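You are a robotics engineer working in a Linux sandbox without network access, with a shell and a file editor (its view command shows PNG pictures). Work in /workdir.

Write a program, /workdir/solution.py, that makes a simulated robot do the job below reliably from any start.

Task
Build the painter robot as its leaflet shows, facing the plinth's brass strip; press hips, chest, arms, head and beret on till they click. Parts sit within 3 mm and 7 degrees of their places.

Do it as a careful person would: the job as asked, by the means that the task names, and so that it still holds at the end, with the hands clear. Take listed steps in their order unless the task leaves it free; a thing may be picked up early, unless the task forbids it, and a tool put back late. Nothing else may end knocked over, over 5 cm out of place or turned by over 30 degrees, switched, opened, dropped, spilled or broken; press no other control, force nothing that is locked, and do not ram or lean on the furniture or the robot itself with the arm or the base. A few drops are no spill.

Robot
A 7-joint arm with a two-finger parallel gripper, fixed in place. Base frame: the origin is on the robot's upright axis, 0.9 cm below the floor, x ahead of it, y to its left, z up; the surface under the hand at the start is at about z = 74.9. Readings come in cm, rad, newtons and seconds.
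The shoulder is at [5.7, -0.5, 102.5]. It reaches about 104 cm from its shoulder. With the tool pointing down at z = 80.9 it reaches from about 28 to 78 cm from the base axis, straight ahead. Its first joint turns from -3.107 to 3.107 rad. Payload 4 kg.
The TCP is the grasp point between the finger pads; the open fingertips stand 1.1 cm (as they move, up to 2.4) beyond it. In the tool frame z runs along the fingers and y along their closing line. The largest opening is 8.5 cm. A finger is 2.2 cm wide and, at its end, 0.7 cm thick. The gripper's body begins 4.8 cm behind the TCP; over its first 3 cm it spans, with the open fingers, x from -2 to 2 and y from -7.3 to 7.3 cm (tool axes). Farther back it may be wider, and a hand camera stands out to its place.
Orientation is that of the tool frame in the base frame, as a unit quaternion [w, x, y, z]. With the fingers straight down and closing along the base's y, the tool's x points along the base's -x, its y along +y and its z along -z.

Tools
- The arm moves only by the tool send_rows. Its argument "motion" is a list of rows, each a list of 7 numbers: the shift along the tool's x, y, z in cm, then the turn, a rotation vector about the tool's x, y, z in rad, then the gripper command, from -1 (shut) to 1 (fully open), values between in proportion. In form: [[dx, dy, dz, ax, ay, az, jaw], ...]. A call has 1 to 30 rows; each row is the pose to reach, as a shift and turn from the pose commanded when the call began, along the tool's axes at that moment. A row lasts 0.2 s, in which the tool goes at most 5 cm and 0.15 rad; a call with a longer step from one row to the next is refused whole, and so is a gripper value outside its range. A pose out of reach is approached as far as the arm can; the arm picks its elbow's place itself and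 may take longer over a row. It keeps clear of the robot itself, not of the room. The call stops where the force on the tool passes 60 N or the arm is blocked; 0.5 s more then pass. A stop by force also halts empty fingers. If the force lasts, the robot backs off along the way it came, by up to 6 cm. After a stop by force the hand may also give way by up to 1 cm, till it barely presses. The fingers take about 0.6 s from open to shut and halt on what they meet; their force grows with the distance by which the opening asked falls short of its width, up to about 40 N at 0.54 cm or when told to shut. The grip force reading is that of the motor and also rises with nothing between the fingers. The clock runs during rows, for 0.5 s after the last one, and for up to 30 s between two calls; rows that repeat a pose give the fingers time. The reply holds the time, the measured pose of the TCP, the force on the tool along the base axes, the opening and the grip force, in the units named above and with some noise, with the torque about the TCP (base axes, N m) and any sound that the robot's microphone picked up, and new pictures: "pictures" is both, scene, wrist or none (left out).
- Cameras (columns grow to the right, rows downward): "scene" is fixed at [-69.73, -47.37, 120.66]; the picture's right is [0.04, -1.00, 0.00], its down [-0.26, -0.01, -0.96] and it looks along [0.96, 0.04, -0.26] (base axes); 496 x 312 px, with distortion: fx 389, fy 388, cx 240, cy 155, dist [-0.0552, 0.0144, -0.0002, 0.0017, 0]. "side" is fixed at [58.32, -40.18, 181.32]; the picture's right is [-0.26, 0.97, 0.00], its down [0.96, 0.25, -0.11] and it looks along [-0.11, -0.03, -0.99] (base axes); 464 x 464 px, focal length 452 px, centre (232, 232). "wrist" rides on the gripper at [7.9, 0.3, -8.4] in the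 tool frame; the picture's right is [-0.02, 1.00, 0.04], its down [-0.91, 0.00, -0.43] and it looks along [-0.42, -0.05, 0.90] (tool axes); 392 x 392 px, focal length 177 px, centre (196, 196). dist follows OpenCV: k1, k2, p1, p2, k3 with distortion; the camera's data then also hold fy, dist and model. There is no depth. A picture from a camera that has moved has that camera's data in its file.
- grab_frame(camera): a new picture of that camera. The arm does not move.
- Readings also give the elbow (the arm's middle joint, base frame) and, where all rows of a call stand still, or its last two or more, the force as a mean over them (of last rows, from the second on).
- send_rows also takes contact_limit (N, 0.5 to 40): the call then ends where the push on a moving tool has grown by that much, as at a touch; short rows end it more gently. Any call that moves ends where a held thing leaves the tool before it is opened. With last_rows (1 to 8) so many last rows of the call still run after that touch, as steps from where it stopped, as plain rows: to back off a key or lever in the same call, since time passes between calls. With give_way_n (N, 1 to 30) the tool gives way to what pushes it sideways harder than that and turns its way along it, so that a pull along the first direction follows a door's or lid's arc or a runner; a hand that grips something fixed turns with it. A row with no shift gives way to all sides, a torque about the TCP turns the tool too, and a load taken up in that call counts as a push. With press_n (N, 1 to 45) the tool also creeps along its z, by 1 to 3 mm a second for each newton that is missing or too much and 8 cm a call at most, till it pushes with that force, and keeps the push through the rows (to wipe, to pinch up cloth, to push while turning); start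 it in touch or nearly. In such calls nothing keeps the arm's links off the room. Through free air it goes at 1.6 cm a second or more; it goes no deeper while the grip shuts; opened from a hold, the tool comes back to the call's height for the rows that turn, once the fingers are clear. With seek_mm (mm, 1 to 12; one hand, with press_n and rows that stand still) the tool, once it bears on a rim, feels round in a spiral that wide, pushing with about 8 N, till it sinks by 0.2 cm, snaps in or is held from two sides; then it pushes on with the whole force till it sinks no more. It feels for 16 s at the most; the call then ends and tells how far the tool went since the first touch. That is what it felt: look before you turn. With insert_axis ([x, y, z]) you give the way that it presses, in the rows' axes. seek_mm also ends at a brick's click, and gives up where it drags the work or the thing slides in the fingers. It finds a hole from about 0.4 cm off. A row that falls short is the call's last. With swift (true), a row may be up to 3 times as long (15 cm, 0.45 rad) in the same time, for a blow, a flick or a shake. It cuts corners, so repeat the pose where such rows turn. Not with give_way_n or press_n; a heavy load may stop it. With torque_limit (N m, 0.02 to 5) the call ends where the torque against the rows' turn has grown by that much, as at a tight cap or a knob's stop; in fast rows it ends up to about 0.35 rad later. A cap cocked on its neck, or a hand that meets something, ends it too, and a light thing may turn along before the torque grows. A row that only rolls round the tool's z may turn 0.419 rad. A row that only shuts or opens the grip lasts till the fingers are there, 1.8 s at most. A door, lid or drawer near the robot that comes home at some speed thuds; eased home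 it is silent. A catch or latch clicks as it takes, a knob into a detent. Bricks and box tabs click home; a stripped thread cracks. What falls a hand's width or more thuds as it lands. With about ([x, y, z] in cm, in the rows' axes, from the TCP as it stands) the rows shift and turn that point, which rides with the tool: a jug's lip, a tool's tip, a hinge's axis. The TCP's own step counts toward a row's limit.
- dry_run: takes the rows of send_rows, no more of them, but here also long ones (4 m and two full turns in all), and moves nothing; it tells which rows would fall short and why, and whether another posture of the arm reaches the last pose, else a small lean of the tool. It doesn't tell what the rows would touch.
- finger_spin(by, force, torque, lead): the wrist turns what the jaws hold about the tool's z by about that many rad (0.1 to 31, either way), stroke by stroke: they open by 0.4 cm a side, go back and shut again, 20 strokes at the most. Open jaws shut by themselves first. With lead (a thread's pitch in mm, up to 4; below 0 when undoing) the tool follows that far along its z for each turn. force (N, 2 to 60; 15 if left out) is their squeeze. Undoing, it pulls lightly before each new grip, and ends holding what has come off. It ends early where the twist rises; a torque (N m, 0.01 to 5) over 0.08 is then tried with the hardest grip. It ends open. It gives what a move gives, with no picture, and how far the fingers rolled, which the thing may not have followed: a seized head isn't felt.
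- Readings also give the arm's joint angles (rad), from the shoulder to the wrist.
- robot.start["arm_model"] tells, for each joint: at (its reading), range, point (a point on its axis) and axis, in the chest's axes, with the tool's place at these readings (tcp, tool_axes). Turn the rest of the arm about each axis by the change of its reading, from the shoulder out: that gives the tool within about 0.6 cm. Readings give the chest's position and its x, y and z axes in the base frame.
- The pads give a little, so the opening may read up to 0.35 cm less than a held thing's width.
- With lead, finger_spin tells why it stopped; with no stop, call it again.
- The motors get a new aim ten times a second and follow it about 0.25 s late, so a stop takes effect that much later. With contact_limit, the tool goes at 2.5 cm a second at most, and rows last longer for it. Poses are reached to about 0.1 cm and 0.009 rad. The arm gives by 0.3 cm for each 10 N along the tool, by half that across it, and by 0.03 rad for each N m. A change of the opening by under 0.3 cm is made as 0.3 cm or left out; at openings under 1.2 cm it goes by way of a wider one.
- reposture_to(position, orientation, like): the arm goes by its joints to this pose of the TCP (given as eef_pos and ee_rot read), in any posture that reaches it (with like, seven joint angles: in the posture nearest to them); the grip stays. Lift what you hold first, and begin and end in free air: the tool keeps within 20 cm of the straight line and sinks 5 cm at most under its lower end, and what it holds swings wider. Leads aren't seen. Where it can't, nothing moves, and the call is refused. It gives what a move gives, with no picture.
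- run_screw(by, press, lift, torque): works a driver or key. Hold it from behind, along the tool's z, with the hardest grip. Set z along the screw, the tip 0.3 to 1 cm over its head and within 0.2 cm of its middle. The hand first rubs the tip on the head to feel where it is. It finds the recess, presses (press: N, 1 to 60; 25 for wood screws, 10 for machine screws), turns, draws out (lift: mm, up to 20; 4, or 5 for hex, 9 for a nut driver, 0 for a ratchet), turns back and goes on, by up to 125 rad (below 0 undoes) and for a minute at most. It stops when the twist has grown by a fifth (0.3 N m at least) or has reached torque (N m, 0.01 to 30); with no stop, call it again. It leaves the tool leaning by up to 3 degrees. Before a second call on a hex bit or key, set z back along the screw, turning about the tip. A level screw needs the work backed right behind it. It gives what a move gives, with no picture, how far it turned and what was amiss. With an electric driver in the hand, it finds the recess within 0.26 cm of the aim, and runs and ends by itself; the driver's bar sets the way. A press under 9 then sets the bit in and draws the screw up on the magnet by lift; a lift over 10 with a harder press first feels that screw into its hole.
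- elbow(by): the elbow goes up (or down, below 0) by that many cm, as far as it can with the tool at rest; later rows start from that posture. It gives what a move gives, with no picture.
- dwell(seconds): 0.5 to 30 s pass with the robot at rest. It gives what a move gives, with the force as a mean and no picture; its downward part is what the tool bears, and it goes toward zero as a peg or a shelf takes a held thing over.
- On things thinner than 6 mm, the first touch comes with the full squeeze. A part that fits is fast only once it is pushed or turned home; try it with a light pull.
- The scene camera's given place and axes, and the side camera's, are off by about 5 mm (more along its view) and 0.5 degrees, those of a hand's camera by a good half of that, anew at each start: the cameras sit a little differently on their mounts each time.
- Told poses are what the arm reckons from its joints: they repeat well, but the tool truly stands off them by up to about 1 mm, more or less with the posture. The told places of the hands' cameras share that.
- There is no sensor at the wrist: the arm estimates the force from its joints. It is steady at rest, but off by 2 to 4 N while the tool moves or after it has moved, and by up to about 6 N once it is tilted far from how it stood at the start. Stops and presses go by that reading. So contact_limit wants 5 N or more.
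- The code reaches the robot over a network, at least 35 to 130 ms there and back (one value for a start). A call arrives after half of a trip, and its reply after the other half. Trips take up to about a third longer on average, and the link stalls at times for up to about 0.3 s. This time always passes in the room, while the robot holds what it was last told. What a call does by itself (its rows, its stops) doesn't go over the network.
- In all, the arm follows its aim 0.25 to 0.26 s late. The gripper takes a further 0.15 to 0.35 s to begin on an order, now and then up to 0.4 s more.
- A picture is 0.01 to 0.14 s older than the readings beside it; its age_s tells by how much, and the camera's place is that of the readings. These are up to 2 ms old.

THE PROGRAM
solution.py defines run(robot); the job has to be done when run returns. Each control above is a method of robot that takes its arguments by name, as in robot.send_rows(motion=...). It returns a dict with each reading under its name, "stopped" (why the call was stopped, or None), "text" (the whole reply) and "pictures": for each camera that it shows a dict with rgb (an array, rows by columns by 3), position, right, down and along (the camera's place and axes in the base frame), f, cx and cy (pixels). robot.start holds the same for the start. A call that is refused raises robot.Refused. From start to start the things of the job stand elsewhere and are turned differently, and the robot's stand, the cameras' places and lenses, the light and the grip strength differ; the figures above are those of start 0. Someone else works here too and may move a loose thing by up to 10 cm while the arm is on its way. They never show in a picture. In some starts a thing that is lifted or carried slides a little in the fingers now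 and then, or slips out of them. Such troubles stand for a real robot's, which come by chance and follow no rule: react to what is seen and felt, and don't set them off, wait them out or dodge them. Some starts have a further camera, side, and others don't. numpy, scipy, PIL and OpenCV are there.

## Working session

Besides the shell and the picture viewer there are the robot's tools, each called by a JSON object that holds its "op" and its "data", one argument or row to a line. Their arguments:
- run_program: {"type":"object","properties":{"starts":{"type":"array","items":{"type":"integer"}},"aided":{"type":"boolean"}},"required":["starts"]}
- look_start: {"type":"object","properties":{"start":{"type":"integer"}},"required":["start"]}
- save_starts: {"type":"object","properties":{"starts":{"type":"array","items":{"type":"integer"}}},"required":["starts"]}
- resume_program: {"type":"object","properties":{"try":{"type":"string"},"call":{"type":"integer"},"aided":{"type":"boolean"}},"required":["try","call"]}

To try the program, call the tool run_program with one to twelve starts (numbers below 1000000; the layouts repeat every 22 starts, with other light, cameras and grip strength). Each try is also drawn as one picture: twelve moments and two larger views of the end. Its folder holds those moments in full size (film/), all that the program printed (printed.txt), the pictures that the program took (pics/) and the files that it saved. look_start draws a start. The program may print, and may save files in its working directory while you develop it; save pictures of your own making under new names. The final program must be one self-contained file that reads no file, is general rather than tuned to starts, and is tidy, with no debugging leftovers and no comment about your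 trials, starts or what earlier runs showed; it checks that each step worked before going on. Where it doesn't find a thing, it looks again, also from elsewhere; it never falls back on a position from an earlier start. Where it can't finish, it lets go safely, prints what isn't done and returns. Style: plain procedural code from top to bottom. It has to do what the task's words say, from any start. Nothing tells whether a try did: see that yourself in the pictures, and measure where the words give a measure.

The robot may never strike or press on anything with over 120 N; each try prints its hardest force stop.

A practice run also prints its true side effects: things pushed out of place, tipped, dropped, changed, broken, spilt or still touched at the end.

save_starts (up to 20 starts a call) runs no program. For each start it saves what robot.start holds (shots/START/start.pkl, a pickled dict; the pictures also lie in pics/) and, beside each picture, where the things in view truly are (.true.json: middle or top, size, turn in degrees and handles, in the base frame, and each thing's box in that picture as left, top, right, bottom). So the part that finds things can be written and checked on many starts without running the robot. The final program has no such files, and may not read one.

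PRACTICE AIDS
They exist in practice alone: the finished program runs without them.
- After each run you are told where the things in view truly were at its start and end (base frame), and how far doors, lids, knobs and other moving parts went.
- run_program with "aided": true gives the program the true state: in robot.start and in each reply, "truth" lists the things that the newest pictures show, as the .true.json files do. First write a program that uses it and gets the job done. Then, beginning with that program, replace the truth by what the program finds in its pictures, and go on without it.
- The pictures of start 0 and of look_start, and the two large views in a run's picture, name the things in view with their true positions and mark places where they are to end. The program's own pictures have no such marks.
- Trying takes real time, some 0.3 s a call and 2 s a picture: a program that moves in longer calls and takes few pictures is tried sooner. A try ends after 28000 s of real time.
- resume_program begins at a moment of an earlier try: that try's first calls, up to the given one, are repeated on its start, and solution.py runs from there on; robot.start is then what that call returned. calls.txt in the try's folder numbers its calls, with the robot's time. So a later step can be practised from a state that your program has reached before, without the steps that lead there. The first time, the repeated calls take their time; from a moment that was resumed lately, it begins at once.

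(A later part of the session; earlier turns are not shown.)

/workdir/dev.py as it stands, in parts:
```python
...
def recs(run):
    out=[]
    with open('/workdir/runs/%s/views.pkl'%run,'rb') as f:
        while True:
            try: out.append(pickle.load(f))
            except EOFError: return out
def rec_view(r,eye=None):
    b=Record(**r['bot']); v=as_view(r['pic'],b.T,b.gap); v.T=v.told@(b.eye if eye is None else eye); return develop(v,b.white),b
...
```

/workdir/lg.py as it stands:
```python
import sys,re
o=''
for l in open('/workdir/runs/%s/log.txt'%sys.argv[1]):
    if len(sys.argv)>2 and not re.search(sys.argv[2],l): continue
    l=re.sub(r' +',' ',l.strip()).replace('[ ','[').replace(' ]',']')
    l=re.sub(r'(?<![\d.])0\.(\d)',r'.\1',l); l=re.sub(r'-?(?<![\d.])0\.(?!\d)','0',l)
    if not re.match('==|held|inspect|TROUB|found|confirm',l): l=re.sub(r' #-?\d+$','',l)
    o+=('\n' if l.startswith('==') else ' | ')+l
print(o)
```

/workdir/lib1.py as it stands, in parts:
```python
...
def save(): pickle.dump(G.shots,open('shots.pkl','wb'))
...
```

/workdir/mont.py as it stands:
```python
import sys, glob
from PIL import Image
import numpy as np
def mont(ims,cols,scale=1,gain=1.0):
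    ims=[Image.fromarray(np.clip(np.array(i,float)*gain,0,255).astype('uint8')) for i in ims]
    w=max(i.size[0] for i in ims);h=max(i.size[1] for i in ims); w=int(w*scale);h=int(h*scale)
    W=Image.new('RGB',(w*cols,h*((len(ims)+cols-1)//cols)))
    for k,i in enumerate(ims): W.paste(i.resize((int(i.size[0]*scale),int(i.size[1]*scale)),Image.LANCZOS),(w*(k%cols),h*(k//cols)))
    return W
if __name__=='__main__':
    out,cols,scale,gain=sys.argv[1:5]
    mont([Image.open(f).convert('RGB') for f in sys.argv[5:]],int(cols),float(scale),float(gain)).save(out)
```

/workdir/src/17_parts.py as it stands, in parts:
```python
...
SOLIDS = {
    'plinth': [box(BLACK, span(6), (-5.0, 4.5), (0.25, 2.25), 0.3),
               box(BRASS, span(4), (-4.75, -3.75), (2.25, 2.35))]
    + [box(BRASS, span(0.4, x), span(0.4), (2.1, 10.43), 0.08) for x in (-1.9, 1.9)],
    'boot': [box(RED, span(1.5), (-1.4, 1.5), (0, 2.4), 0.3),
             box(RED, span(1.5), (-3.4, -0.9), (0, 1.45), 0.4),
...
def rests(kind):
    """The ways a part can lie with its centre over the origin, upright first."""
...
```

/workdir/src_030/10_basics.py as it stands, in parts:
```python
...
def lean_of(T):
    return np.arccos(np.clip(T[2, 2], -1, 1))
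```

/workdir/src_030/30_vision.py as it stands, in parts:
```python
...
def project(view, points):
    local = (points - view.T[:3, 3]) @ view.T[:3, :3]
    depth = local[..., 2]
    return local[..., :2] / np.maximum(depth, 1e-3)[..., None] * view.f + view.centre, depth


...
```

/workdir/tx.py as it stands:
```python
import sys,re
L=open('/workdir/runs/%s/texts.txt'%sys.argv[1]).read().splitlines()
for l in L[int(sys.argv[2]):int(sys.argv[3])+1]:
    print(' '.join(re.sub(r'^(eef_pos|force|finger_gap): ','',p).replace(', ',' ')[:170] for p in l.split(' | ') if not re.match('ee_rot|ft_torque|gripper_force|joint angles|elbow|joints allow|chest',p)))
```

{"op": "run_program", "data": {
  "starts": [110,112,113,114,115,117,118,119,125,127,129,131]
}}

```text
start 110: the program ran to its end; ended at 1399 s after 744 calls; force stops 0; side effects: none; picture: runs/030_start110/film.png
truly, at the start (base frame, cm): maquette plinth middle [49.5, -40.8, 79.5], turned -29.0 degrees; robot boot middle [63.1, -40.5, 75.5], turned -100.0 degrees; robot leg middle [25.1, -40.7, 76.6], turned 122.0 degrees; robot boot middle [43.6, -69.6, 75.5], turned -78.0 degrees; robot leg middle [32.1, -58.9, 76.6], turned -128.0 degrees; ribbed waist ring middle [40.8, -35.2, 75.1], turned -178.0 degrees; robot collar middle [27.5, -46.1, 74.8], turned 83.0 degrees; tiny paint pot middle [58.3, -14.5, 75.5], turned -105.0 degrees; tiny paintbrush middle [58.5, -22.2, 78.5], turned 137.0 degrees; robot hip block middle [57.8, -33.9, 76.1], turned 36.0 degrees; robot chest middle [76.8, -30.3, 76.4], turned -121.0 degrees; robot arm with a fist middle [52.3, -26.7, 75.3], turned 107.0 degrees; robot arm with a flat hand middle [24.6, -50.6, 75.3], turned 33.0 degrees;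 robot head middle [71.6, -11.4, 76.7], turned 129.0 degrees; robot beret middle [34.6, -48.2, 75.4], turned 10.0 degrees; mini lamp middle [15.7, -74.4, 76.5], turned -134.0 degrees
truly, at the end (base frame, cm): maquette plinth middle [50.8, -45.4, 79.5], turned -61.0 degrees; robot boot middle [49.3, -44.0, 77.7], turned -61.0 degrees; robot leg middle [52.0, -46.9, 81.2], turned 123.0 degrees; robot boot middle [51.2, -47.4, 77.7], turned -59.0 degrees; robot leg middle [50.1, -43.6, 81.2], turned -36.0 degrees; ribbed waist ring middle [51.0, -45.3, 86.7], turned -166.0 degrees; robot collar middle [51.0, -45.2, 93.3], turned 80.0 degrees; tiny paint pot middle [48.1, -51.8, 92.8], turned -56.0 degrees; tiny paintbrush middle [44.3, -44.1, 94.8], turned 134.0 degrees; robot hip block middle [51.1, -45.2, 86.1], turned -61.0 degrees; robot chest middle [51.1, -45.2, 91.3], turned -61.0 degrees; robot arm with a fist middle [46.6, -42.8, 91.8], turned -61.0 degrees; robot arm with a flat hand middle [50.5, -50.4, 91.8], turned -61.0 degrees; robot head middle [51.1, -45.2, 96.2], turned -61.0 degrees; robot beret middle [51.1, -45.2, 98.9], turned 9.0 degrees
the plinth is not where it was
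the boot slipped from the fingers
The painter robot is built.

start 112: the program ran to its end; ended at 1065 s after 581 calls; force stops 0; side effects: none; picture: runs/030_start112/film.png
truly, at the start (base frame, cm): maquette plinth middle [58.7, -26.1, 80.2], turned -141.0 degrees; robot boot middle [46.9, -16.1, 76.2], turned 1.0 degrees; robot leg middle [37.4, -17.3, 77.3], turned 83.0 degrees; robot boot middle [54.7, -12.5, 76.2], turned -166.0 degrees; robot leg middle [46.1, -8.2, 77.3], turned -100.0 degrees; ribbed waist ring middle [70.4, 9.5, 75.8], turned 70.0 degrees; robot collar middle [40.2, -30.5, 75.5], turned -92.0 degrees; tiny paint pot middle [31.3, -45.9, 76.2], turned -52.0 degrees; tiny paintbrush middle [66.7, -2.7, 78.8], turned 15.0 degrees; robot hip block middle [74.0, -8.2, 76.8], turned -44.0 degrees; robot chest middle [55.1, -2.8, 77.1], turned 180.0 degrees; robot arm with a fist middle [37.1, -37.7, 76.0], turned 53.0 degrees; robot arm with a flat hand middle [39.4, -52.2, 76.0], turned 44.0 degrees; robot head middle [26.8, -35.5, 77.4], turned -33.0 degrees; robot beret middle [49.2, -48.1, 76.1], turned -88.0 degrees; mini lamp middle [24.0, -65.5, 77.2], turned -165.0 degrees
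truly, at the end (base frame, cm): maquette plinth middle [58.7, -26.1, 80.2], turned -141.0 degrees; robot boot middle [56.8, -26.8, 78.4], turned -141.0 degrees; robot leg middle [60.4, -25.2, 81.9], turned 149.0 degrees; robot boot middle [59.8, -24.4, 78.4], turned -141.0 degrees; robot leg middle [57.4, -27.6, 81.9], turned -53.0 degrees; ribbed waist ring middle [58.9, -26.3, 87.4], turned 76.0 degrees; robot collar middle [58.8, -26.3, 93.9], turned -6.0 degrees; tiny paint pot middle [51.9, -24.6, 93.4], turned -76.0 degrees; tiny paintbrush middle [58.8, -19.4, 95.4], turned -50.0 degrees; robot hip block middle [58.9, -26.3, 86.8], turned -141.0 degrees; robot chest middle [58.9, -26.3, 91.9], turned -141.0 degrees; robot arm with a fist middle [60.5, -21.5, 92.4], turned -141.0 degrees; robot arm with a flat hand middle [53.7, -26.7, 92.4], turned -141.0 degrees; robot head middle [58.9, -26.3, 96.8], turned -141.0 degrees; robot beret middle [58.9, -26.3, 99.5], turned -7.0 degrees
The painter robot is built.

start 113: the program ran to its end; ended at 1400 s after 767 calls; force stops 1, the hardest at 152 N; side effects: mq brush stand tipped; picture: runs/030_start113/film.png
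truly, at the start (base frame, cm): maquette plinth middle [60.5, 12.2, 78.6], turned -21.0 degrees; robot boot middle [64.7, 0.2, 74.6], turned -129.0 degrees; robot leg middle [46.7, 20.1, 75.7], turned -46.0 degrees; robot boot middle [75.1, 5.4, 74.6], turned 79.0 degrees; robot leg middle [52.4, -5.0, 75.7], turned 17.0 degrees; ribbed waist ring middle [26.4, 31.1, 74.2], turned 69.0 degrees; robot collar middle [62.2, -6.2, 73.9], turned -137.0 degrees; tiny paint pot middle [47.2, 40.2, 74.6], turned 60.0 degrees; tiny paintbrush middle [39.3, 21.2, 77.6], turned -111.0 degrees; robot hip block middle [55.5, 42.4, 75.2], turned -11.0 degrees; robot chest middle [66.6, 22.9, 75.5], turned 129.0 degrees; robot arm with a fist middle [47.9, 1.3, 74.4], turned -13.0 degrees; robot arm with a flat hand middle [70.2, -9.6, 74.4], turned 109.0 degrees; robot head middle [76.2, 15.7, 75.8], turned 110.0 degrees; robot beret middle [84.4, -2.0, 74.5], turned 44.0 degrees; brush stand middle [39.3, 21.2, 74.4], turned 131.0 degrees
truly, at the end (base frame, cm): maquette plinth middle [60.5, 12.2, 78.6], turned -21.0 degrees; robot boot middle [62.1, 10.9, 76.8], turned -18.0 degrees; robot leg middle [58.8, 13.2, 80.3], turned -99.0 degrees; robot boot middle [58.5, 12.2, 76.8], turned -20.0 degrees; robot leg middle [62.4, 11.8, 80.3], turned 1.0 degrees; ribbed waist ring middle [60.6, 12.4, 85.8], turned -56.0 degrees; robot collar middle [60.5, 12.5, 92.3], turned -167.0 degrees; tiny paint pot middle [62.5, 5.5, 91.8], turned 81.0 degrees; tiny paintbrush middle [54.6, 9.0, 93.8], turned -55.0 degrees; robot hip block middle [60.6, 12.5, 85.2], turned -21.0 degrees; robot chest middle [60.6, 12.5, 90.3], turned -22.0 degrees; robot arm with a fist middle [55.6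, 11.5, 90.8], turned -21.0 degrees; robot arm with a flat hand middle [63.5, 8.1, 90.8], turned -22.0 degrees; robot head middle [60.6, 12.4, 95.3], turned -22.0 degrees; robot beret middle [60.6, 12.4, 98.0], turned 19.0 degrees; brush stand middle [39.0, 17.7, 75.3], turned -176.0 degrees
the beret slipped from the fingers
the beret slipped from the fingers
the arm did not reach a pose
the fingers did not get the beret
The painter robot is built.

start 114: the program ran to its end; ended at 1350 s after 722 calls; force stops 0; side effects: none; picture: runs/030_start114/film.png
truly, at the start (base frame, cm): maquette plinth middle [49.1, -23.9, 78.9], turned 37.0 degrees; robot boot middle [60.9, -33.1, 74.9], turned -81.0 degrees; robot leg middle [43.6, -39.9, 76.0], turned 63.0 degrees; robot boot middle [78.8, -2.7, 74.9], turned 21.0 degrees; robot leg middle [41.4, -56.3, 76.0], turned -116.0 degrees; ribbed waist ring middle [60.3, -14.4, 74.5], turned -134.0 degrees; robot collar middle [56.5, -42.1, 74.2], turned -134.0 degrees; tiny paint pot middle [49.1, -49.8, 74.9], turned -35.0 degrees; tiny paintbrush middle [72.5, -5.9, 77.9], turned -53.0 degrees; robot hip block middle [28.5, -33.9, 75.5], turned -180.0 degrees; robot chest middle [74.0, -20.7, 75.8], turned -159.0 degrees; robot arm with a fist middle [68.9, -12.4, 74.7], turned 114.0 degrees; robot arm with a flat hand middle [36.3, -32.6, 74.7], turned -128.0 degrees; robot head middle [35.7, -22.9, 76.1], turned -10.0 degrees; robot beret middle [48.8, -8.5, 74.8], turned 99.0 degrees; mini lamp middle [21.8, -61.1, 75.9], turned -180.0 degrees
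truly, at the end (base frame, cm): maquette plinth middle [49.3, -25.1, 78.9], turned 40.0 degrees; robot boot middle [48.3, -26.8, 77.1], turned 40.0 degrees; robot leg middle [47.6, -26.1, 80.6], turned 148.0 degrees; robot boot middle [51.2, -24.4, 77.1], turned 40.0 degrees; robot leg middle [50.5, -23.6, 80.6], turned 59.0 degrees; ribbed waist ring middle [49.1, -24.9, 86.1], turned -75.0 degrees; robot collar middle [49.1, -24.8, 92.6], turned 176.0 degrees; tiny paint pot middle [56.1, -26.5, 92.1], turned -33.0 degrees; tiny paintbrush middle [49.3, -31.8, 94.1], turned 24.0 degrees; robot hip block middle [49.1, -24.9, 85.5], turned 40.0 degrees; robot chest middle [49.1, -24.9, 90.6], turned 40.0 degrees; robot arm with a fist middle [47.6, -29.7, 91.1], turned 41.0 degrees; robot arm with a flat hand middle [54.3, -24.4, 91.1], turned 40.0 degrees; robot head middle [49.1, -24.9, 95.5], turned 41.0 degrees; robot beret middle [49.1, -24.9, 98.2], turned 152.0 degrees
the hips slipped from the fingers
the arm did not reach a pose
The painter robot is built.

start 115: the program ran to its end; ended at 1168 s after 643 calls; force stops 0; side effects: none; picture: runs/030_start115/film.png
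truly, at the start (base frame, cm): maquette plinth middle [22.8, -43.5, 79.7], turned -7.0 degrees; robot boot middle [24.3, -59.8, 75.7], turned -105.0 degrees; robot leg middle [-0.4, -59.0, 76.8], turned -142.0 degrees; robot boot middle [42.2, -63.3, 75.7], turned -126.0 degrees; robot leg middle [13.2, -47.2, 76.8], turned 76.0 degrees; ribbed waist ring middle [23.1, -54.3, 75.3], turned 65.0 degrees; robot collar middle [57.5, -54.1, 75.0], turned 148.0 degrees; tiny paint pot middle [9.5, -56.2, 75.7], turned -86.0 degrees; tiny paintbrush middle [44.5, -45.8, 78.7], turned 125.0 degrees; robot hip block middle [57.2, -29.7, 76.3], turned -173.0 degrees; robot chest middle [41.2, -35.1, 76.6], turned 31.0 degrees; robot arm with a fist middle [3.2, -35.7, 75.5], turned 128.0 degrees; robot arm with a flat hand middle [2.2, -44.5, 75.5], turned -45.0 degrees; robot head middle [-7.4, -51.0, 76.9], turned 141.0 degrees; robot beret middle [13.8, -35.0, 75.6], turned -180.0 degrees; brush stand middle [44.5, -45.8, 75.5], turned 38.0 degrees
truly, at the end (base frame, cm): maquette plinth middle [22.8, -43.5, 79.7], turned -7.0 degrees; robot boot middle [20.8, -44.0, 77.9], turned -6.0 degrees; robot leg middle [24.7, -43.5, 81.4], turned -7.0 degrees; robot boot middle [24.6, -44.4, 77.9], turned -6.0 degrees; robot leg middle [20.9, -43.1, 81.4], turned -137.0 degrees; ribbed waist ring middle [22.8, -43.2, 87.0], turned 132.0 degrees; robot collar middle [22.9, -43.3, 93.5], turned 37.0 degrees; tiny paint pot middle [26.4, -49.5, 93.0], turned -104.0 degrees; tiny paintbrush middle [17.9, -48.2, 95.0], turned 69.0 degrees; robot hip block middle [22.8, -43.3, 86.4], turned -7.0 degrees; robot chest middle [22.8, -43.3, 91.5], turned -7.0 degrees; robot arm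 with a fist middle [18.2, -45.4, 92.0], turned -7.0 degrees; robot arm with a flat hand middle [26.7, -46.8, 92.0], turned -7.0 degrees; robot head middle [22.8, -43.3, 96.4], turned -6.0 degrees; robot beret middle [22.8, -43.3, 99.1], turned -21.0 degrees
the boot slipped from the fingers
The painter robot is built.

start 117: the program ran to its end; ended at 1099 s after 598 calls; force stops 0; side effects: none; picture: runs/030_start117/film.png
truly, at the start (base frame, cm): maquette plinth middle [34.5, -58.4, 79.2], turned -19.0 degrees; robot boot middle [36.3, -39.0, 75.2], turned 37.0 degrees; robot leg middle [9.2, -56.5, 76.3], turned 84.0 degrees; robot boot middle [14.7, -37.1, 75.2], turned -111.0 degrees; robot leg middle [27.0, -34.3, 76.3], turned -110.0 degrees; ribbed waist ring middle [7.8, -42.6, 74.8], turned 62.0 degrees; robot collar middle [16.9, -54.9, 74.5], turned 31.0 degrees; tiny paint pot middle [43.7, -33.1, 75.2], turned 77.0 degrees; tiny paintbrush middle [56.3, -34.6, 77.8], turned 66.0 degrees; robot hip block middle [-0.3, -51.6, 75.8], turned -42.0 degrees; robot chest middle [17.2, -46.9, 76.1], turned -69.0 degrees; robot arm with a fist middle [56.0, -61.5, 75.0], turned 80.0 degrees; robot arm with a flat hand middle [47.0, -55.6, 75.0], turned -34.0 degrees; robot head middle [1.8, -45.0, 76.4], turned 142.0 degrees; robot beret middle [50.3, -42.7, 75.1], turned -105.0 degrees; brush stand middle [54.1, -36.0, 75.0], turned 32.0 degrees
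truly, at the end (base frame, cm): maquette plinth middle [34.5, -58.4, 79.2], turned -19.0 degrees; robot boot middle [32.5, -58.4, 77.4], turned -19.0 degrees; robot leg middle [36.4, -58.8, 80.9], turned 156.0 degrees; robot boot middle [36.1, -59.7, 77.4], turned -19.0 degrees; robot leg middle [32.8, -57.6, 80.9], turned -70.0 degrees; ribbed waist ring middle [34.7, -58.2, 86.4], turned 165.0 degrees; robot collar middle [34.6, -58.2, 92.9], turned 89.0 degrees; tiny paint pot middle [36.8, -65.0, 92.4], turned -49.0 degrees; tiny paintbrush middle [28.8, -61.9, 94.4], turned -29.0 degrees; robot hip block middle [34.6, -58.2, 85.8], turned -19.0 degrees; robot chest middle [34.6, -58.2, 90.9], turned -19.0 degrees; robot arm with a fist middle [29.7, -59.3, 91.4], turned -19.0 degrees; robot arm with a flat hand middle [37.7, -62.4, 91.4], turned -19.0 degrees; robot head middle [34.6, -58.2, 95.8], turned -18.0 degrees; robot beret middle [34.6, -58.2, 98.6], turned -94.0 degrees
something has moved the leg
The painter robot is built.

start 118: the program ran to its end; ended at 1090 s after 601 calls; force stops 0; side effects: none; picture: runs/030_start118/film.png
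truly, at the start (base frame, cm): maquette plinth middle [51.8, -18.6, 78.4], turned -137.0 degrees; robot boot middle [79.8, -12.6, 74.4], turned -61.0 degrees; robot leg middle [32.8, -31.7, 75.5], turned -39.0 degrees; robot boot middle [51.8, -2.3, 74.4], turned -141.0 degrees; robot leg middle [24.6, -25.2, 75.5], turned -102.0 degrees; ribbed waist ring middle [47.9, -56.5, 74.0], turned -71.0 degrees; robot collar middle [38.3, -53.2, 73.7], turned -1.0 degrees; tiny paint pot middle [25.4, -33.4, 74.4], turned 139.0 degrees; tiny paintbrush middle [62.6, 2.3, 77.4], turned 135.0 degrees; robot hip block middle [39.2, -23.0, 75.0], turned -32.0 degrees; robot chest middle [64.7, -13.1, 75.3], turned 22.0 degrees; robot arm with a fist middle [53.7, -33.2, 74.2], turned 144.0 degrees; robot arm with a flat hand middle [43.0, -36.6, 74.2], turned 164.0 degrees; robot head middle [42.8, -8.5, 75.6], turned -17.0 degrees; robot beret middle [60.3, -5.3, 74.3], turned 55.0 degrees; brush stand middle [62.6, 2.3, 74.2], turned 28.0 degrees
truly, at the end (base frame, cm): maquette plinth middle [51.8, -18.6, 78.4], turned -137.0 degrees; robot boot middle [50.0, -19.4, 76.6], turned -138.0 degrees; robot leg middle [50.6, -20.1, 80.1], turned 51.0 degrees; robot boot middle [52.8, -16.8, 76.6], turned -139.0 degrees; robot leg middle [53.4, -17.5, 80.1], turned -1.0 degrees; ribbed waist ring middle [52.0, -18.8, 85.6], turned 50.0 degrees; robot collar middle [52.0, -18.8, 92.1], turned 11.0 degrees; tiny paint pot middle [44.9, -17.5, 91.6], turned 71.0 degrees; tiny paintbrush middle [51.5, -11.9, 93.6], turned 73.0 degrees; robot hip block middle [52.0, -18.8, 85.0], turned -137.0 degrees; robot chest middle [52.0, -18.8, 90.1], turned -137.0 degrees; robot arm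 with a fist middle [53.3, -13.9, 90.6], turned -137.0 degrees; robot arm with a flat hand middle [46.8, -19.5, 90.6], turned -137.0 degrees; robot head middle [52.0, -18.8, 95.0], turned -137.0 degrees; robot beret middle [52.0, -18.8, 97.7], turned 69.0 degrees; leaflet middle [71.6, -41.8, 86.4], turned -137.0 degrees
The painter robot is built.

start 119: the program ran to its end; ended at 1044 s after 582 calls; force stops 0; side effects: none; picture: runs/030_start119/film.png
truly, at the start (base frame, cm): maquette plinth middle [61.3, -24.8, 78.4], turned -33.0 degrees; robot boot middle [48.4, -29.9, 74.4], turned 86.0 degrees; robot leg middle [31.5, -25.3, 75.5], turned -39.0 degrees; robot boot middle [53.2, -35.0, 74.4], turned -92.0 degrees; robot leg middle [52.9, -17.8, 75.5], turned 157.0 degrees; ribbed waist ring middle [49.1, -42.6, 74.0], turned -101.0 degrees; robot collar middle [67.2, 10.6, 73.7], turned -9.0 degrees; tiny paint pot middle [39.9, -25.8, 74.4], turned 115.0 degrees; tiny paintbrush middle [59.2, 5.4, 77.4], turned 75.0 degrees; robot hip block middle [56.3, -5.4, 75.0], turned 2.0 degrees; robot chest middle [72.2, -14.8, 75.3], turned -24.0 degrees; robot arm with a fist middle [73.6, -4.9, 74.2], turned 126.0 degrees; robot arm with a flat hand middle [44.4, -46.6, 74.2], turned 174.0 degrees; robot head middle [33.9, -35.6, 75.6], turned -75.0 degrees; robot beret middle [73.2, 5.8, 74.3], turned 63.0 degrees; brush stand middle [59.2, 5.4, 74.2], turned 75.0 degrees
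truly, at the end (base frame, cm): maquette plinth middle [61.3, -24.8, 78.4], turned -33.0 degrees; robot boot middle [62.5, -26.4, 76.6], turned -35.0 degrees; robot leg middle [63.0, -25.6, 80.1], turned -30.0 degrees; robot boot middle [59.3, -24.3, 76.6], turned -33.0 degrees; robot leg middle [59.9, -23.6, 80.1], turned 137.0 degrees; ribbed waist ring middle [61.4, -24.5, 85.6], turned -123.0 degrees; robot collar middle [61.3, -24.6, 92.1], turned -90.0 degrees; tiny paint pot middle [61.8, -31.7, 91.6], turned -149.0 degrees; tiny paintbrush middle [54.9, -26.6, 93.6], turned 67.0 degrees; robot hip block middle [61.4, -24.6, 85.0], turned -33.0 degrees; robot chest middle [61.4, -24.6, 90.1], turned -34.0 degrees; robot arm with a fist middle [56.3, -24.4, 90.6], turned -34.0 degrees; robot arm with a flat hand middle [63.3, -29.4, 90.6], turned -34.0 degrees; robot head middle [61.4, -24.6, 95.0], turned -34.0 degrees; robot beret middle [61.4, -24.6, 97.7], turned -16.0 degrees
The painter robot is built.

start 125: the program ran to its end; ended at 1139 s after 619 calls; force stops 0; side effects: none; picture: runs/030_start125/film.png
truly, at the start (base frame, cm): maquette plinth middle [54.9, -5.8, 78.3], turned 94.0 degrees; robot boot middle [78.2, -4.9, 74.2], turned -48.0 degrees; robot leg middle [71.9, 8.1, 75.3], turned -95.0 degrees; robot boot middle [69.0, 0.5, 74.2], turned 118.0 degrees; robot leg middle [89.9, 0.8, 75.3], turned 19.0 degrees; ribbed waist ring middle [73.7, 14.2, 73.8], turned -88.0 degrees; robot collar middle [49.1, -28.8, 73.5], turned -43.0 degrees; tiny paint pot middle [48.5, -20.6, 74.2], turned -168.0 degrees; tiny paintbrush middle [63.3, 10.5, 77.2], turned 174.0 degrees; robot hip block middle [41.4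, -27.6, 74.8], turned -6.0 degrees; robot chest middle [55.7, -19.3, 75.1], turned 111.0 degrees; robot arm with a fist middle [48.7, -44.8, 74.0], turned -58.0 degrees; robot arm with a flat hand middle [31.2, -39.4, 74.0], turned -109.0 degrees; robot head middle [34.5, -20.1, 75.4], turned 124.0 degrees; robot beret middle [64.0, -16.1, 74.1], turned -47.0 degrees; leaflet middle [81.4, -25.3, 86.3], turned -137.0 degrees
truly, at the end (base frame, cm): maquette plinth middle [54.9, -5.9, 78.3], turned 94.0 degrees; robot boot middle [55.5, -3.9, 76.4], turned 94.0 degrees; robot leg middle [54.8, -7.8, 79.9], turned -169.0 degrees; robot boot middle [55.8, -7.7, 76.4], turned 94.0 degrees; robot leg middle [54.6, -4.0, 79.9], turned -40.0 degrees; ribbed waist ring middle [54.7, -5.9, 85.5], turned 168.0 degrees; robot collar middle [54.7, -5.8, 92.0], turned -102.0 degrees; tiny paint pot middle [60.2, -1.2, 91.5], turned -145.0 degrees; tiny paintbrush middle [60.4, -9.8, 93.5], turned 148.0 degrees; robot hip block middle [54.7, -5.9, 84.9], turned 94.0 degrees; robot chest middle [54.7, -5.9, 90.0], turned 94.0 degrees; robot arm with a fist middle [57.6, -10.0, 90.5], turned 94.0 degrees; robot arm with a flat hand middle [57.4, -1.4, 90.5], turned 94.0 degrees; robot head middle [54.7, -5.9, 94.9], turned 94.0 degrees; robot beret middle [54.7, -5.9, 97.6], turned -41.0 degrees; brush stand middle [63.3, 10.5, 74.0], turned 33.0 degrees
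The painter robot is built.

start 127: the program ran to its end; ended at 1127 s after 611 calls; force stops 0; side effects: none; picture: runs/030_start127/film.png
truly, at the start (base frame, cm): maquette plinth middle [29.8, -35.7, 79.8], turned 154.0 degrees; robot boot middle [73.3, -22.5, 75.8], turned -15.0 degrees; robot leg middle [57.4, -46.6, 76.9], turned -146.0 degrees; robot boot middle [63.4, -19.6, 75.8], turned 28.0 degrees; robot leg middle [67.3, -29.7, 76.9], turned -18.0 degrees; ribbed waist ring middle [55.0, -31.4, 75.4], turned -61.0 degrees; robot collar middle [77.3, -9.1, 75.1], turned 57.0 degrees; tiny paint pot middle [47.8, -29.2, 75.8], turned 52.0 degrees; tiny paintbrush middle [72.1, -3.4, 78.8], turned -95.0 degrees; robot hip block middle [79.7, 1.6, 76.4], turned 129.0 degrees; robot chest middle [58.3, -0.5, 76.7], turned -131.0 degrees; robot arm with a fist middle [47.7, -37.6, 75.6], turned 81.0 degrees; robot arm with a flat hand middle [49.4, -48.4, 75.6], turned 58.0 degrees; robot head middle [63.3, -10.0, 77.0], turned -180.0 degrees; robot beret middle [47.6, -17.4, 75.7], turned -43.0 degrees; brush stand middle [72.1, -3.4, 75.6], turned 90.0 degrees
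truly, at the end (base frame, cm): maquette plinth middle [29.8, -35.7, 79.8], turned 154.0 degrees; robot boot middle [28.4, -34.2, 78.0], turned 155.0 degrees; robot leg middle [31.4, -36.7, 81.5], turned -125.0 degrees; robot boot middle [31.8, -35.8, 78.0], turned 156.0 degrees; robot leg middle [28.0, -35.1, 81.5], turned -104.0 degrees; ribbed waist ring middle [29.7, -35.9, 87.0], turned -91.0 degrees; robot collar middle [29.7, -35.9, 93.5], turned 13.0 degrees; tiny paint pot middle [28.4, -28.9, 93.0], turned -34.0 degrees; tiny paintbrush middle [35.9, -32.9, 95.0], turned -88.0 degrees; robot hip block middle [29.7, -35.9, 86.4], turned 154.0 degrees; robot chest middle [29.7, -35.9, 91.5], turned 154.0 degrees; robot arm with a fist middle [34.7, -35.3, 92.0], turned 154.0 degrees; robot arm with a flat hand middle [27.2, -31.4, 92.0], turned 153.0 degrees; robot head middle [29.7, -35.9, 96.4], turned 154.0 degrees; robot beret middle [29.7, -35.9, 99.1], turned -40.0 degrees
The painter robot is built.

start 129: the program ran to its end; ended at 1169 s after 632 calls; force stops 0; side effects: none; picture: runs/030_start129/film.png
truly, at the start (base frame, cm): maquette plinth middle [62.3, -37.3, 78.5], turned -138.0 degrees; robot boot middle [51.4, -43.4, 74.4], turned 108.0 degrees; robot leg middle [32.4, -37.6, 75.5], turned -82.0 degrees; robot boot middle [56.9, -16.9, 74.4], turned 158.0 degrees; robot leg middle [41.7, -28.2, 75.5], turned -172.0 degrees; ribbed waist ring middle [39.8, -56.7, 74.0], turned -126.0 degrees; robot collar middle [82.7, -30.5, 73.7], turned 112.0 degrees; tiny paint pot middle [53.7, -32.5, 74.4], turned 26.0 degrees; tiny paintbrush middle [78.2, -15.4, 77.4], turned 33.0 degrees; robot hip block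 middle [47.5, -57.2, 75.0], turned -126.0 degrees; robot chest middle [69.8, -25.9, 75.3], turned 65.0 degrees; robot arm with a fist middle [39.8, -35.2, 74.2], turned -80.0 degrees; robot arm with a flat hand middle [35.3, -45.0, 74.2], turned -137.0 degrees; robot head middle [76.7, -34.1, 75.6], turned 129.0 degrees; robot beret middle [52.3, -22.7, 74.3], turned 156.0 degrees; brush stand middle [78.2, -15.4, 74.2], turned 33.0 degrees
truly, at the end (base frame, cm): maquette plinth middle [62.3, -37.3, 78.5], turned -138.0 degrees; robot boot middle [63.2, -35.5, 76.6], turned -136.0 degrees; robot leg middle [61.1, -38.8, 80.1], turned 6.0 degrees; robot boot middle [60.4, -38.1, 76.6], turned -138.0 degrees; robot leg middle [63.9, -36.2, 80.1], turned -63.0 degrees; ribbed waist ring middle [62.5, -37.5, 85.7], turned 65.0 degrees; robot collar middle [62.5, -37.5, 92.2], turned 141.0 degrees; tiny paint pot middle [55.4, -36.1, 91.7], turned 42.0 degrees; tiny paintbrush middle [62.0, -30.6, 93.7], turned 17.0 degrees; robot hip block middle [62.5, -37.5, 85.1], turned -138.0 degrees; robot chest middle [62.5, -37.5, 90.2], turned -138.0 degrees; robot arm with a fist middle [63.8, -32.6, 90.7], turned -138.0 degrees; robot arm with a flat hand middle [57.3, -38.2, 90.7], turned -138.0 degrees; robot head middle [62.5, -37.5, 95.1], turned -137.0 degrees; robot beret middle [62.5, -37.5, 97.8], turned 171.0 degrees
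the arm did not reach a pose
The painter robot is built.

start 131: the program ran to its end; ended at 1144 s after 632 calls; force stops 0; side effects: none; picture: runs/030_start131/film.png
truly, at the start (base frame, cm): maquette plinth middle [34.5, -55.5, 79.4], turned 177.0 degrees; robot boot middle [33.1, -44.5, 75.3], turned -4.0 degrees; robot leg middle [34.0, -36.9, 76.4], turned -33.0 degrees; robot boot middle [16.3, -55.8, 75.3], turned -46.0 degrees; robot leg middle [45.9, -67.2, 76.4], turned -42.0 degrees; ribbed waist ring middle [9.1, -60.3, 74.9], turned 167.0 degrees; robot collar middle [36.7, -65.1, 74.6], turned 141.0 degrees; tiny paint pot middle [58.1, -43.2, 75.3], turned 157.0 degrees; tiny paintbrush middle [67.4, -40.8, 78.3], turned 100.0 degrees; robot hip block middle [48.3, -52.1, 75.9], turned -84.0 degrees; robot chest middle [62.6, -67.6, 76.2], turned -65.0 degrees; robot arm with a fist middle [10.7, -47.8, 75.1], turned 147.0 degrees; robot arm with a flat hand middle [12.4, -38.1, 75.1], turned -65.0 degrees; robot head middle [20.9, -63.3, 76.5], turned -143.0 degrees; robot beret middle [27.5, -45.6, 75.2], turned -13.0 degrees; brush stand middle [67.4, -40.8, 75.1], turned -11.0 degrees
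truly, at the end (base frame, cm): maquette plinth middle [34.5, -55.5, 79.4], turned 177.0 degrees; robot boot middle [32.7, -54.8, 77.5], turned 177.0 degrees; robot leg middle [32.7, -55.7, 81.0], turned 16.0 degrees; robot boot middle [36.5, -54.9, 77.5], turned 178.0 degrees; robot leg middle [36.5, -55.9, 81.0], turned -117.0 degrees; ribbed waist ring middle [34.5, -55.8, 86.6], turned 179.0 degrees; robot collar middle [34.6, -55.8, 93.1], turned 143.0 degrees; tiny paint pot middle [30.4, -49.9, 92.6], turned 106.0 degrees; tiny paintbrush middle [39.0, -50.5, 94.6], turned 45.0 degrees; robot hip block middle [34.5, -55.8, 86.0], turned 177.0 degrees; robot chest middle [34.5, -55.8, 91.1], turned 178.0 degrees; robot arm with a fist middle [38.9, -53.3, 91.6], turned 178.0 degrees; robot arm with a flat hand middle [30.3, -52.7, 91.6], turned 178.0 degrees; robot head middle [34.5, -55.8, 96.0], turned 178.0 degrees; robot beret middle [34.5, -55.8, 98.7], turned -14.0 degrees
The painter robot is built.
```

```bash
cd /workdir; python lg.py 030_start113 '==|TROUB|plan|found|gripped|off|look|round|heard|gap' | grep "== beret\|== brush" | cut -c1-1200; grep -n "stopped" runs/030_start113/texts.txt | grep -v "touch\|contact\|grown\|sank" | sed 's/eef_pos.*stopped/ stopped/' | cut -c1-260
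```

```text
== beret 940.0 #142 | round [85. -2. 74.] [] [] | found beret q.90 .99 .0 .02 #145 | plan True 4.9 8.1 tilts .35 .35 | gripped 5.0 [.05 .02 .05] bias [.07 .01 -.08] [.001 -.021 .001] | TROUBLE the beret slipped from the fingers [75.4 3.4 16.2] #147
== beret 977.9 #150 | look far [76. 3. 73.] | round [76. 3. 74.] [] [] | round [77. 3. 74.] [] [] | found beret q.91 .98 .0 .03 #156 | plan True 4.9 3.5 tilts .0 .0 | gripped 4.96 [.04 -.01 -.05] bias [.05 0 -.06] [-.004 -.008 0] | heard: thud | TROUBLE the beret slipped from the fingers [68.7 7.9 27.1] #158
== beret 1032.7 #161 | look far [69. 8. 73.] | round [69. 8. 74.] [] [] | round [63. -11. 74.] [] [] | found beret q.72 .91 .03 -.62 #167 | plan True 4.9 2.8 tilts .03 .0 | gripped 5.28 [.04 0 .03] bias [0 0 0] [0 0 0]
== beret 1100.8 #172 | round [61. 12. 99.] [] [] | found beret q.54 .9 .63 24.85 #175 | plan True 4.9 6.3 tilts .07 .7 | gripped 5.0 [-.03 .02 0] bias [.05 .01 -.06] [0 .013 0] | off [.18 .01 -.16] [.001 .003 0] [.777 .391 .382 1.798 .637 .607 -1.312] | off [.17 .02 -.16] [-.002 0 .001] [.775 .393 .379 1.794 .632 .611 -1.307] | off [.16 -.01 -.17] [-.001 .003 .001] [.778 .393 .382 1.796 .635 .609 -1.314] | TROUBLE the arm did not reach a pose [60.3 12.5 26.1] #179
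== beret 1163.4 #183 | round [49. 29. 76.] [] [] | found beret q.54 .85 .19 -.56 #186 | plan True 4.9 3.0 tilts .19 .0 | heard: thud | gap 2.92 | off [-.04 .15 .19] [-.01 -.006 -.001] [.445 .878 -.094 1.431 -.084 .962 -.463] | TROUBLE the fingers did not get the beret [49.3 28.7 4.8] #187 | off [-.07 .19 .15] [.003 -.004 .007] [-.08 .62 .005 .953 -.007 1.37 .003]
== beret 1205.6 #190 | round [49. 29. 74.] [] [] | round [29. 20. 75.] [] ['brush', 'stand'] | found beret q.86 .98 .0 -.03 #196 | plan True 4.9 5.1 tilts .17 .18 | gripped 4.96 [.04 -.02 -.05] bias [.04 0 -.14] [.003 -.025 0] | heard: snap | off [-.04 .01 -.24] [-.003 .001 -.001] [.18 .764 .03 .789 -.117 1.745 -.565]
== brush 1272.4 #201 | look far [39. 21. 73.] | round [39. 21. 74.] [] ['stand'] | round [40. 8. 74.] [] ['stand'] | found brush q.55 .82 1.56 .61 #207 | plan True 1.3 11.8 tilts .69 .87 | gripped 1.28 [.03 .02 -.01] bias [.09 0 .17] [-.001 .028 -.001]
74:73 time: 178.2 |  stopped in row 12: the force on the tool changed by as much as was asked; the commanded pose now lies on the row's line, as far along as the tool got
75:74 time: 179.7 |  stopped in row 4: the force on the tool changed by as much as was asked; the commanded pose now lies on the row's line, as far along as the tool got
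146:145 time: 317.6 |  stopped in row 19: the force on the tool changed by as much as was asked; the commanded pose now lies on the row's line, as far along as the tool got
147:146 time: 319.1 |  stopped in row 4: the force on the tool changed by as much as was asked; the commanded pose now lies on the row's line, as far along as the tool got
174:173 time: 367.7 |  stopped in row 19: the force on the tool changed by as much as was asked; the commanded pose now lies on the row's line, as far along as the tool got
175:174 time: 369.2 |  stopped in row 5: the force on the tool changed by as much as was asked; the commanded pose now lies on the row's line, as far along as the tool got
222:221 time: 454.1 |  stopped in row 10: the force on the tool changed by as much as was asked; the commanded pose now lies on the row's line, as far along as the tool got
224:223 time: 456.3 |  stopped in row 4: the force on the tool changed by as much as was asked; the commanded pose now lies on the row's line, as far along as the tool got
225:224 time: 458.0 |  stopped in row 5: the force on the tool changed by as much as was asked; the commanded pose now lies on the row's line, as far along as the tool got
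258:257 time: 515.4 |  stopped in row 9: the force on the tool changed by as much as was asked; the commanded pose now lies on the row's line, as far along as the tool got
259:258 time: 516.9 |  stopped in row 4: the force on the tool changed by as much as was asked; the commanded pose now lies on the row's line, as far along as the tool got
285:284 time: 560.1 |  stopped in row 8: the force on the tool changed by as much as was asked; the commanded pose now lies on the row's line, as far along as the tool got
306:305 time: 602.3 |  stopped in row 8: the force on the tool changed by as much as was asked; the commanded pose now lies on the row's line, as far along as the tool got
307:306 time: 603.8 |  stopped in row 2: the force on the tool changed by as much as was asked; the commanded pose now lies on the row's line, as far along as the tool got
330:329 time: 642.7 |  stopped in row 3: the force on the tool changed by as much as was asked; the commanded pose now lies on the row's line, as far along as the tool got
331:330 time: 644.2 |  stopped in row 5: the force on the tool changed by as much as was asked; the commanded pose now lies on the row's line, as far along as the tool got
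363:362 time: 695.4 |  stopped in row 3: the force on the tool changed by as much as was asked; the commanded pose now lies on the row's line, as far along as the tool got
364:363 time: 696.9 |  stopped in row 4: the force on the tool changed by as much as was asked; the commanded pose now lies on the row's line, as far along as the tool got
375:374 time: 714.6 |  stopped in row 11: the force on the tool changed by as much as was asked; the commanded pose now lies on the row's line, as far along as the tool got
376:375 time: 716.0 |  stopped in row 4: the force on the tool changed by as much as was asked; the commanded pose now lies on the row's line, as far along as the tool got
407:406 time: 764.5 |  stopped in row 3: the force on the tool changed by as much as was asked; the commanded pose now lies on the row's line, as far along as the tool got
408:407 time: 766.1 |  stopped in row 5: the force on the tool changed by as much as was asked; the commanded pose now lies on the row's line, as far along as the tool got
419:418 time: 788.0 |  stopped in row 11: the force on the tool changed by as much as was asked; the commanded pose now lies on the row's line, as far along as the tool got
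420:419 time: 789.6 |  stopped in row 5: the force on the tool changed by as much as was asked; the commanded pose now lies on the row's line, as far along as the tool got
453:452 time: 839.7 |  stopped in row 7: the force on the tool changed by as much as was asked; the commanded pose now lies on the row's line, as far along as the tool got
454:453 time: 841.1 |  stopped in row 4: the force on the tool changed by as much as was asked; the commanded pose now lies on the row's line, as far along as the tool got
480:479 time: 891.9 |  stopped in row 10: the force on the tool changed by as much as was asked; the commanded pose now lies on the row's line, as far along as the tool got
481:480 time: 893.3 |  stopped in row 4: the force on the tool changed by as much as was asked; the commanded pose now lies on the row's line, as far along as the tool got
489:488 time: 901.9 |  stopped in row 9: the force on the tool changed by as much as was asked; the commanded pose now lies on the row's line, as far along as the tool got
490:489 time: 903.2 |  stopped in row 4: the force on the tool changed by as much as was asked; the commanded pose now lies on the row's line, as far along as the tool got
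496:495 time: 925.5 |  stopped in row 3: the force on the tool changed by as much as was asked; the commanded pose now lies on the row's line, as far along as the tool got
519:518 time: 965.8 |  stopped in row 6: the held thing left the tool; the commanded pose is now the measured one
548:547 time: 1020.9 |  stopped in row 9: the held thing left the tool; the commanded pose is now the measured one
613:612 time: 1130.3 |  stopped in row 4: the force on the tool changed by as much as was asked; the commanded pose now lies on the row's line, as far along as the tool got
614:613 time: 1131.8 |  stopped in row 4: the force on the tool changed by as much as was asked; the commanded pose now lies on the row's line, as far along as the tool got
645:644 time: 1185.7 |  stopped in row 8: the force on the tool changed by as much as was asked; the commanded pose now lies on the row's line, as far along as the tool got
646:645 time: 1187.2 |  stopped in row 4: the force on the tool changed by as much as was asked; the commanded pose now lies on the row's line, as far along as the tool got
648:647 time: 1189.0 |  stopped in row 1: the force on the tool passed its limit at 152 N (the readings are from after the stop); the commanded pose is now the measured one
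683:682 time: 1252.0 |  stopped in row 10: the force on the tool changed by as much as was asked; the commanded pose now lies on the row's line, as far along as the tool got
685:684 time: 1254.2 |  stopped in row 3: the force on the tool changed by as much as was asked; the commanded pose now lies on the row's line, as far along as the tool got
686:685 time: 1255.8 |  stopped in row 5: the force on the tool changed by as much as was asked; the commanded pose now lies on the row's line, as far along as the tool got
725:724 time: 1323.6 |  stopped in row 5: the force on the tool changed by as much as was asked; the commanded pose now lies on the row's line, as far along as the tool got
726:725 time: 1325.0 |  stopped in row 4: the force on the tool changed by as much as was asked; the commanded pose now lies on the row's line, as far along as the tool got
753:752 time: 1375.7 |  stopped in row 2: the force on the tool changed by as much as was asked; the commanded pose now lies on the row's line, as far along as the tool got
754:753 time: 1377.2 |  stopped in row 4: the force on the tool changed by as much as was asked; the commanded pose now lies on the row's line, as far along as the tool got
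```

View /workdir/runs/030_start113/film.png

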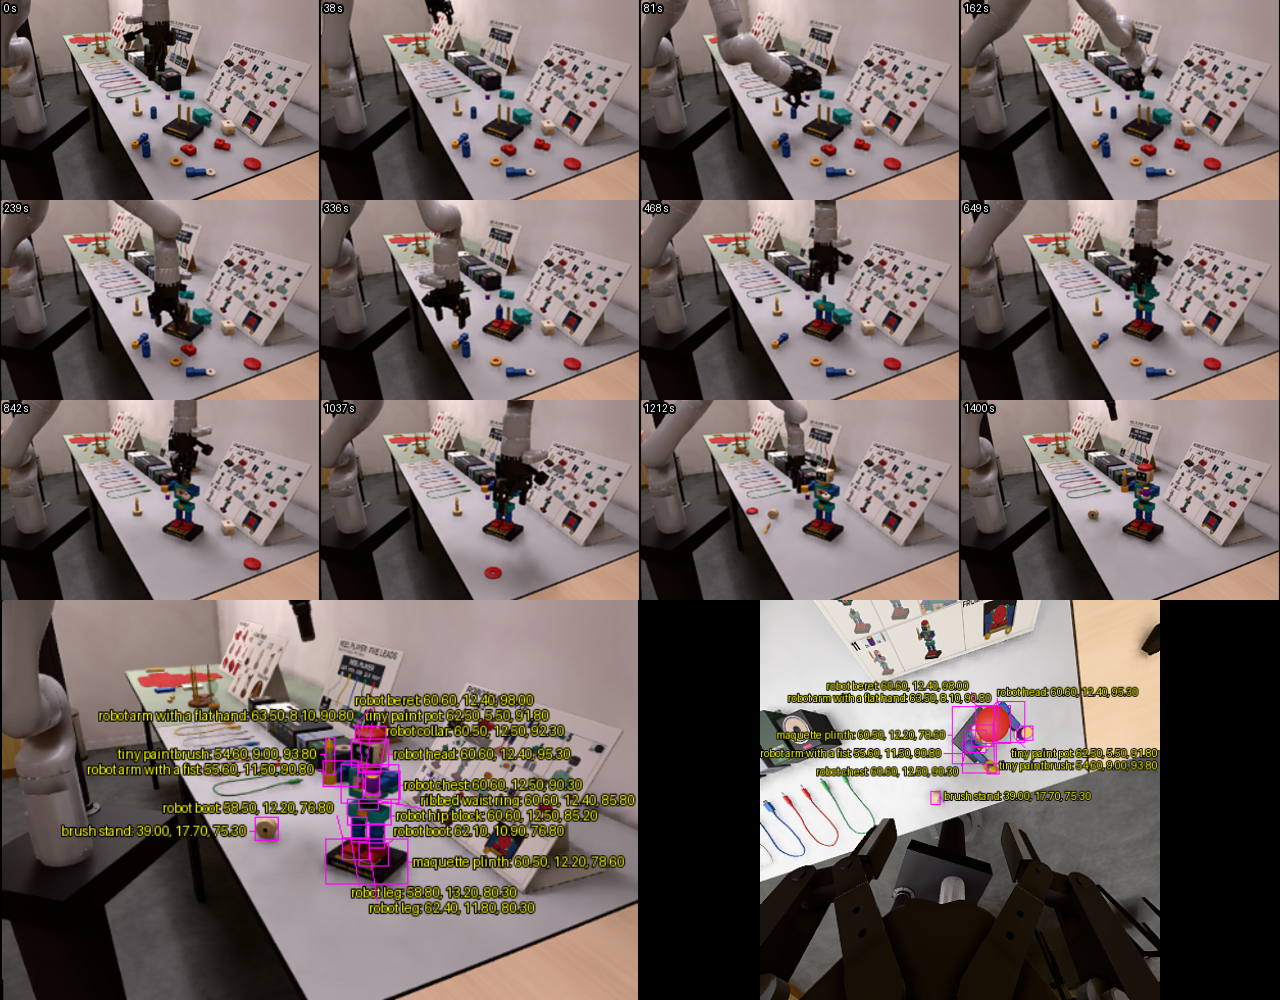

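```bash
cd /workdir && python tx.py 030_start113 642 649 | cut -c1-200; cat > pc.py <<'EOF'
from dev import *
from PIL import Image
run=sys.argv[1]; R=recs(run); P=np.array(eval(sys.argv[2])); W=int(sys.argv[3]); ims=[]
for i in map(int,sys.argv[4:]):
    v,b=rec_view(R[i])
    px=np.clip(project(v,P[None])[0][0].round().astype(int),0,391)
    a=np.pad((255*(v.rgb/255)**0.8).astype('uint8'),((W,W),(W,W),(0,0)))[px[1]:px[1]+2*W,px[0]:px[0]+2*W]
    ims.append(cv2.resize(a,(300,300),interpolation=cv2.INTER_CUBIC))
Image.fromarray(np.hstack(ims)).save('pics/m.png')
EOF
python pc.py 030_start113 63,-11,74 45 165 166 167 168; python - <<'EOF'
from dev import *
for k in SOLIDS: print(k,[(round(np.degrees(lean_of(r.T))),bool(r.firm)) for r in rests(k)])
EOF
```

```text
642 time: 1182.5 [49.44 28.59 78.89] [0.5 0.0 2.3] mean force: [0.39 0.03 2.2] 6.16
643 time: 1183.3 [49.28 28.71 78.14] [0.3 -0.4 3.2] 6.16
644 time: 1185.7 [49.36 28.95 75.67] [-0.9 -0.5 3.2] 6.16 stopped in row 8: the force on the tool changed by as much as was asked; the commanded pose now lies on the row's line as far along as the too
645 time: 1187.2 [49.36 28.96 75.67] [-0.5 -0.5 2.8] 6.16 stopped in row 4: the force on the tool changed by as much as was asked; the commanded pose now lies on the row's line as far along as the too
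646 time: 1187.9 [49.4 28.85 75.88] [0.1 0.5 0.7] 6.16
647 time: 1189.0 [49.45 29.0 76.09] [0.4 1.0 6.5] mean force: [0.24 -2.39 12.99] 2.92 heard: thud stops so far: 1 the hardest at 152 N stopped in row 1: the force on the tool passed its limit at 152 N
648 time: 1189.9 [49.4 28.83 75.88] [-0.3 0.8 1.8] mean force: [-0.26 0.78 1.75] 6.12 stops so far: 1 the hardest at 152 N
649 time: 1190.7 [49.29 28.56 78.02] [0.0 0.1 -0.1] 6.12 stops so far: 1 the hardest at 152 N
plinth [(0, True)]
boot [(0, True), (180, True), (154, True), (90, True), (90, True), (90, True)]
leg [(0, True), (88, True)]
hips [(0, True), (90, True), (90, True), (136, True), (136, True), (90, True), (90, True), (180, False)]
ring [(0, True), (90, True)]
chest [(0, True), (90, True), (90, True), (139, False), (139, False), (139, False), (139, False), (180, False), (90, False), (90, False)]
fist [(0, True), (177, True), (90, True), (90, True), (90, True)]
palm [(0, True), (173, True), (90, True), (90, True), (90, False)]
collar [(0, True), (87, True)]
head [(0, True), (90, True), (90, True), (149, True), (149, True), (155, True), (155, True), (90, True), (90, True), (180, False), (90, False), (90, False), (90, False), (90, False), (113, False), (113, False)]
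beret [(0, True), (152, True), (180, False), (84, False)]
pot [(0, True), (90, True), (180, True)]
brush [(0, False), (89, True)]
stand [(0, True)]
```

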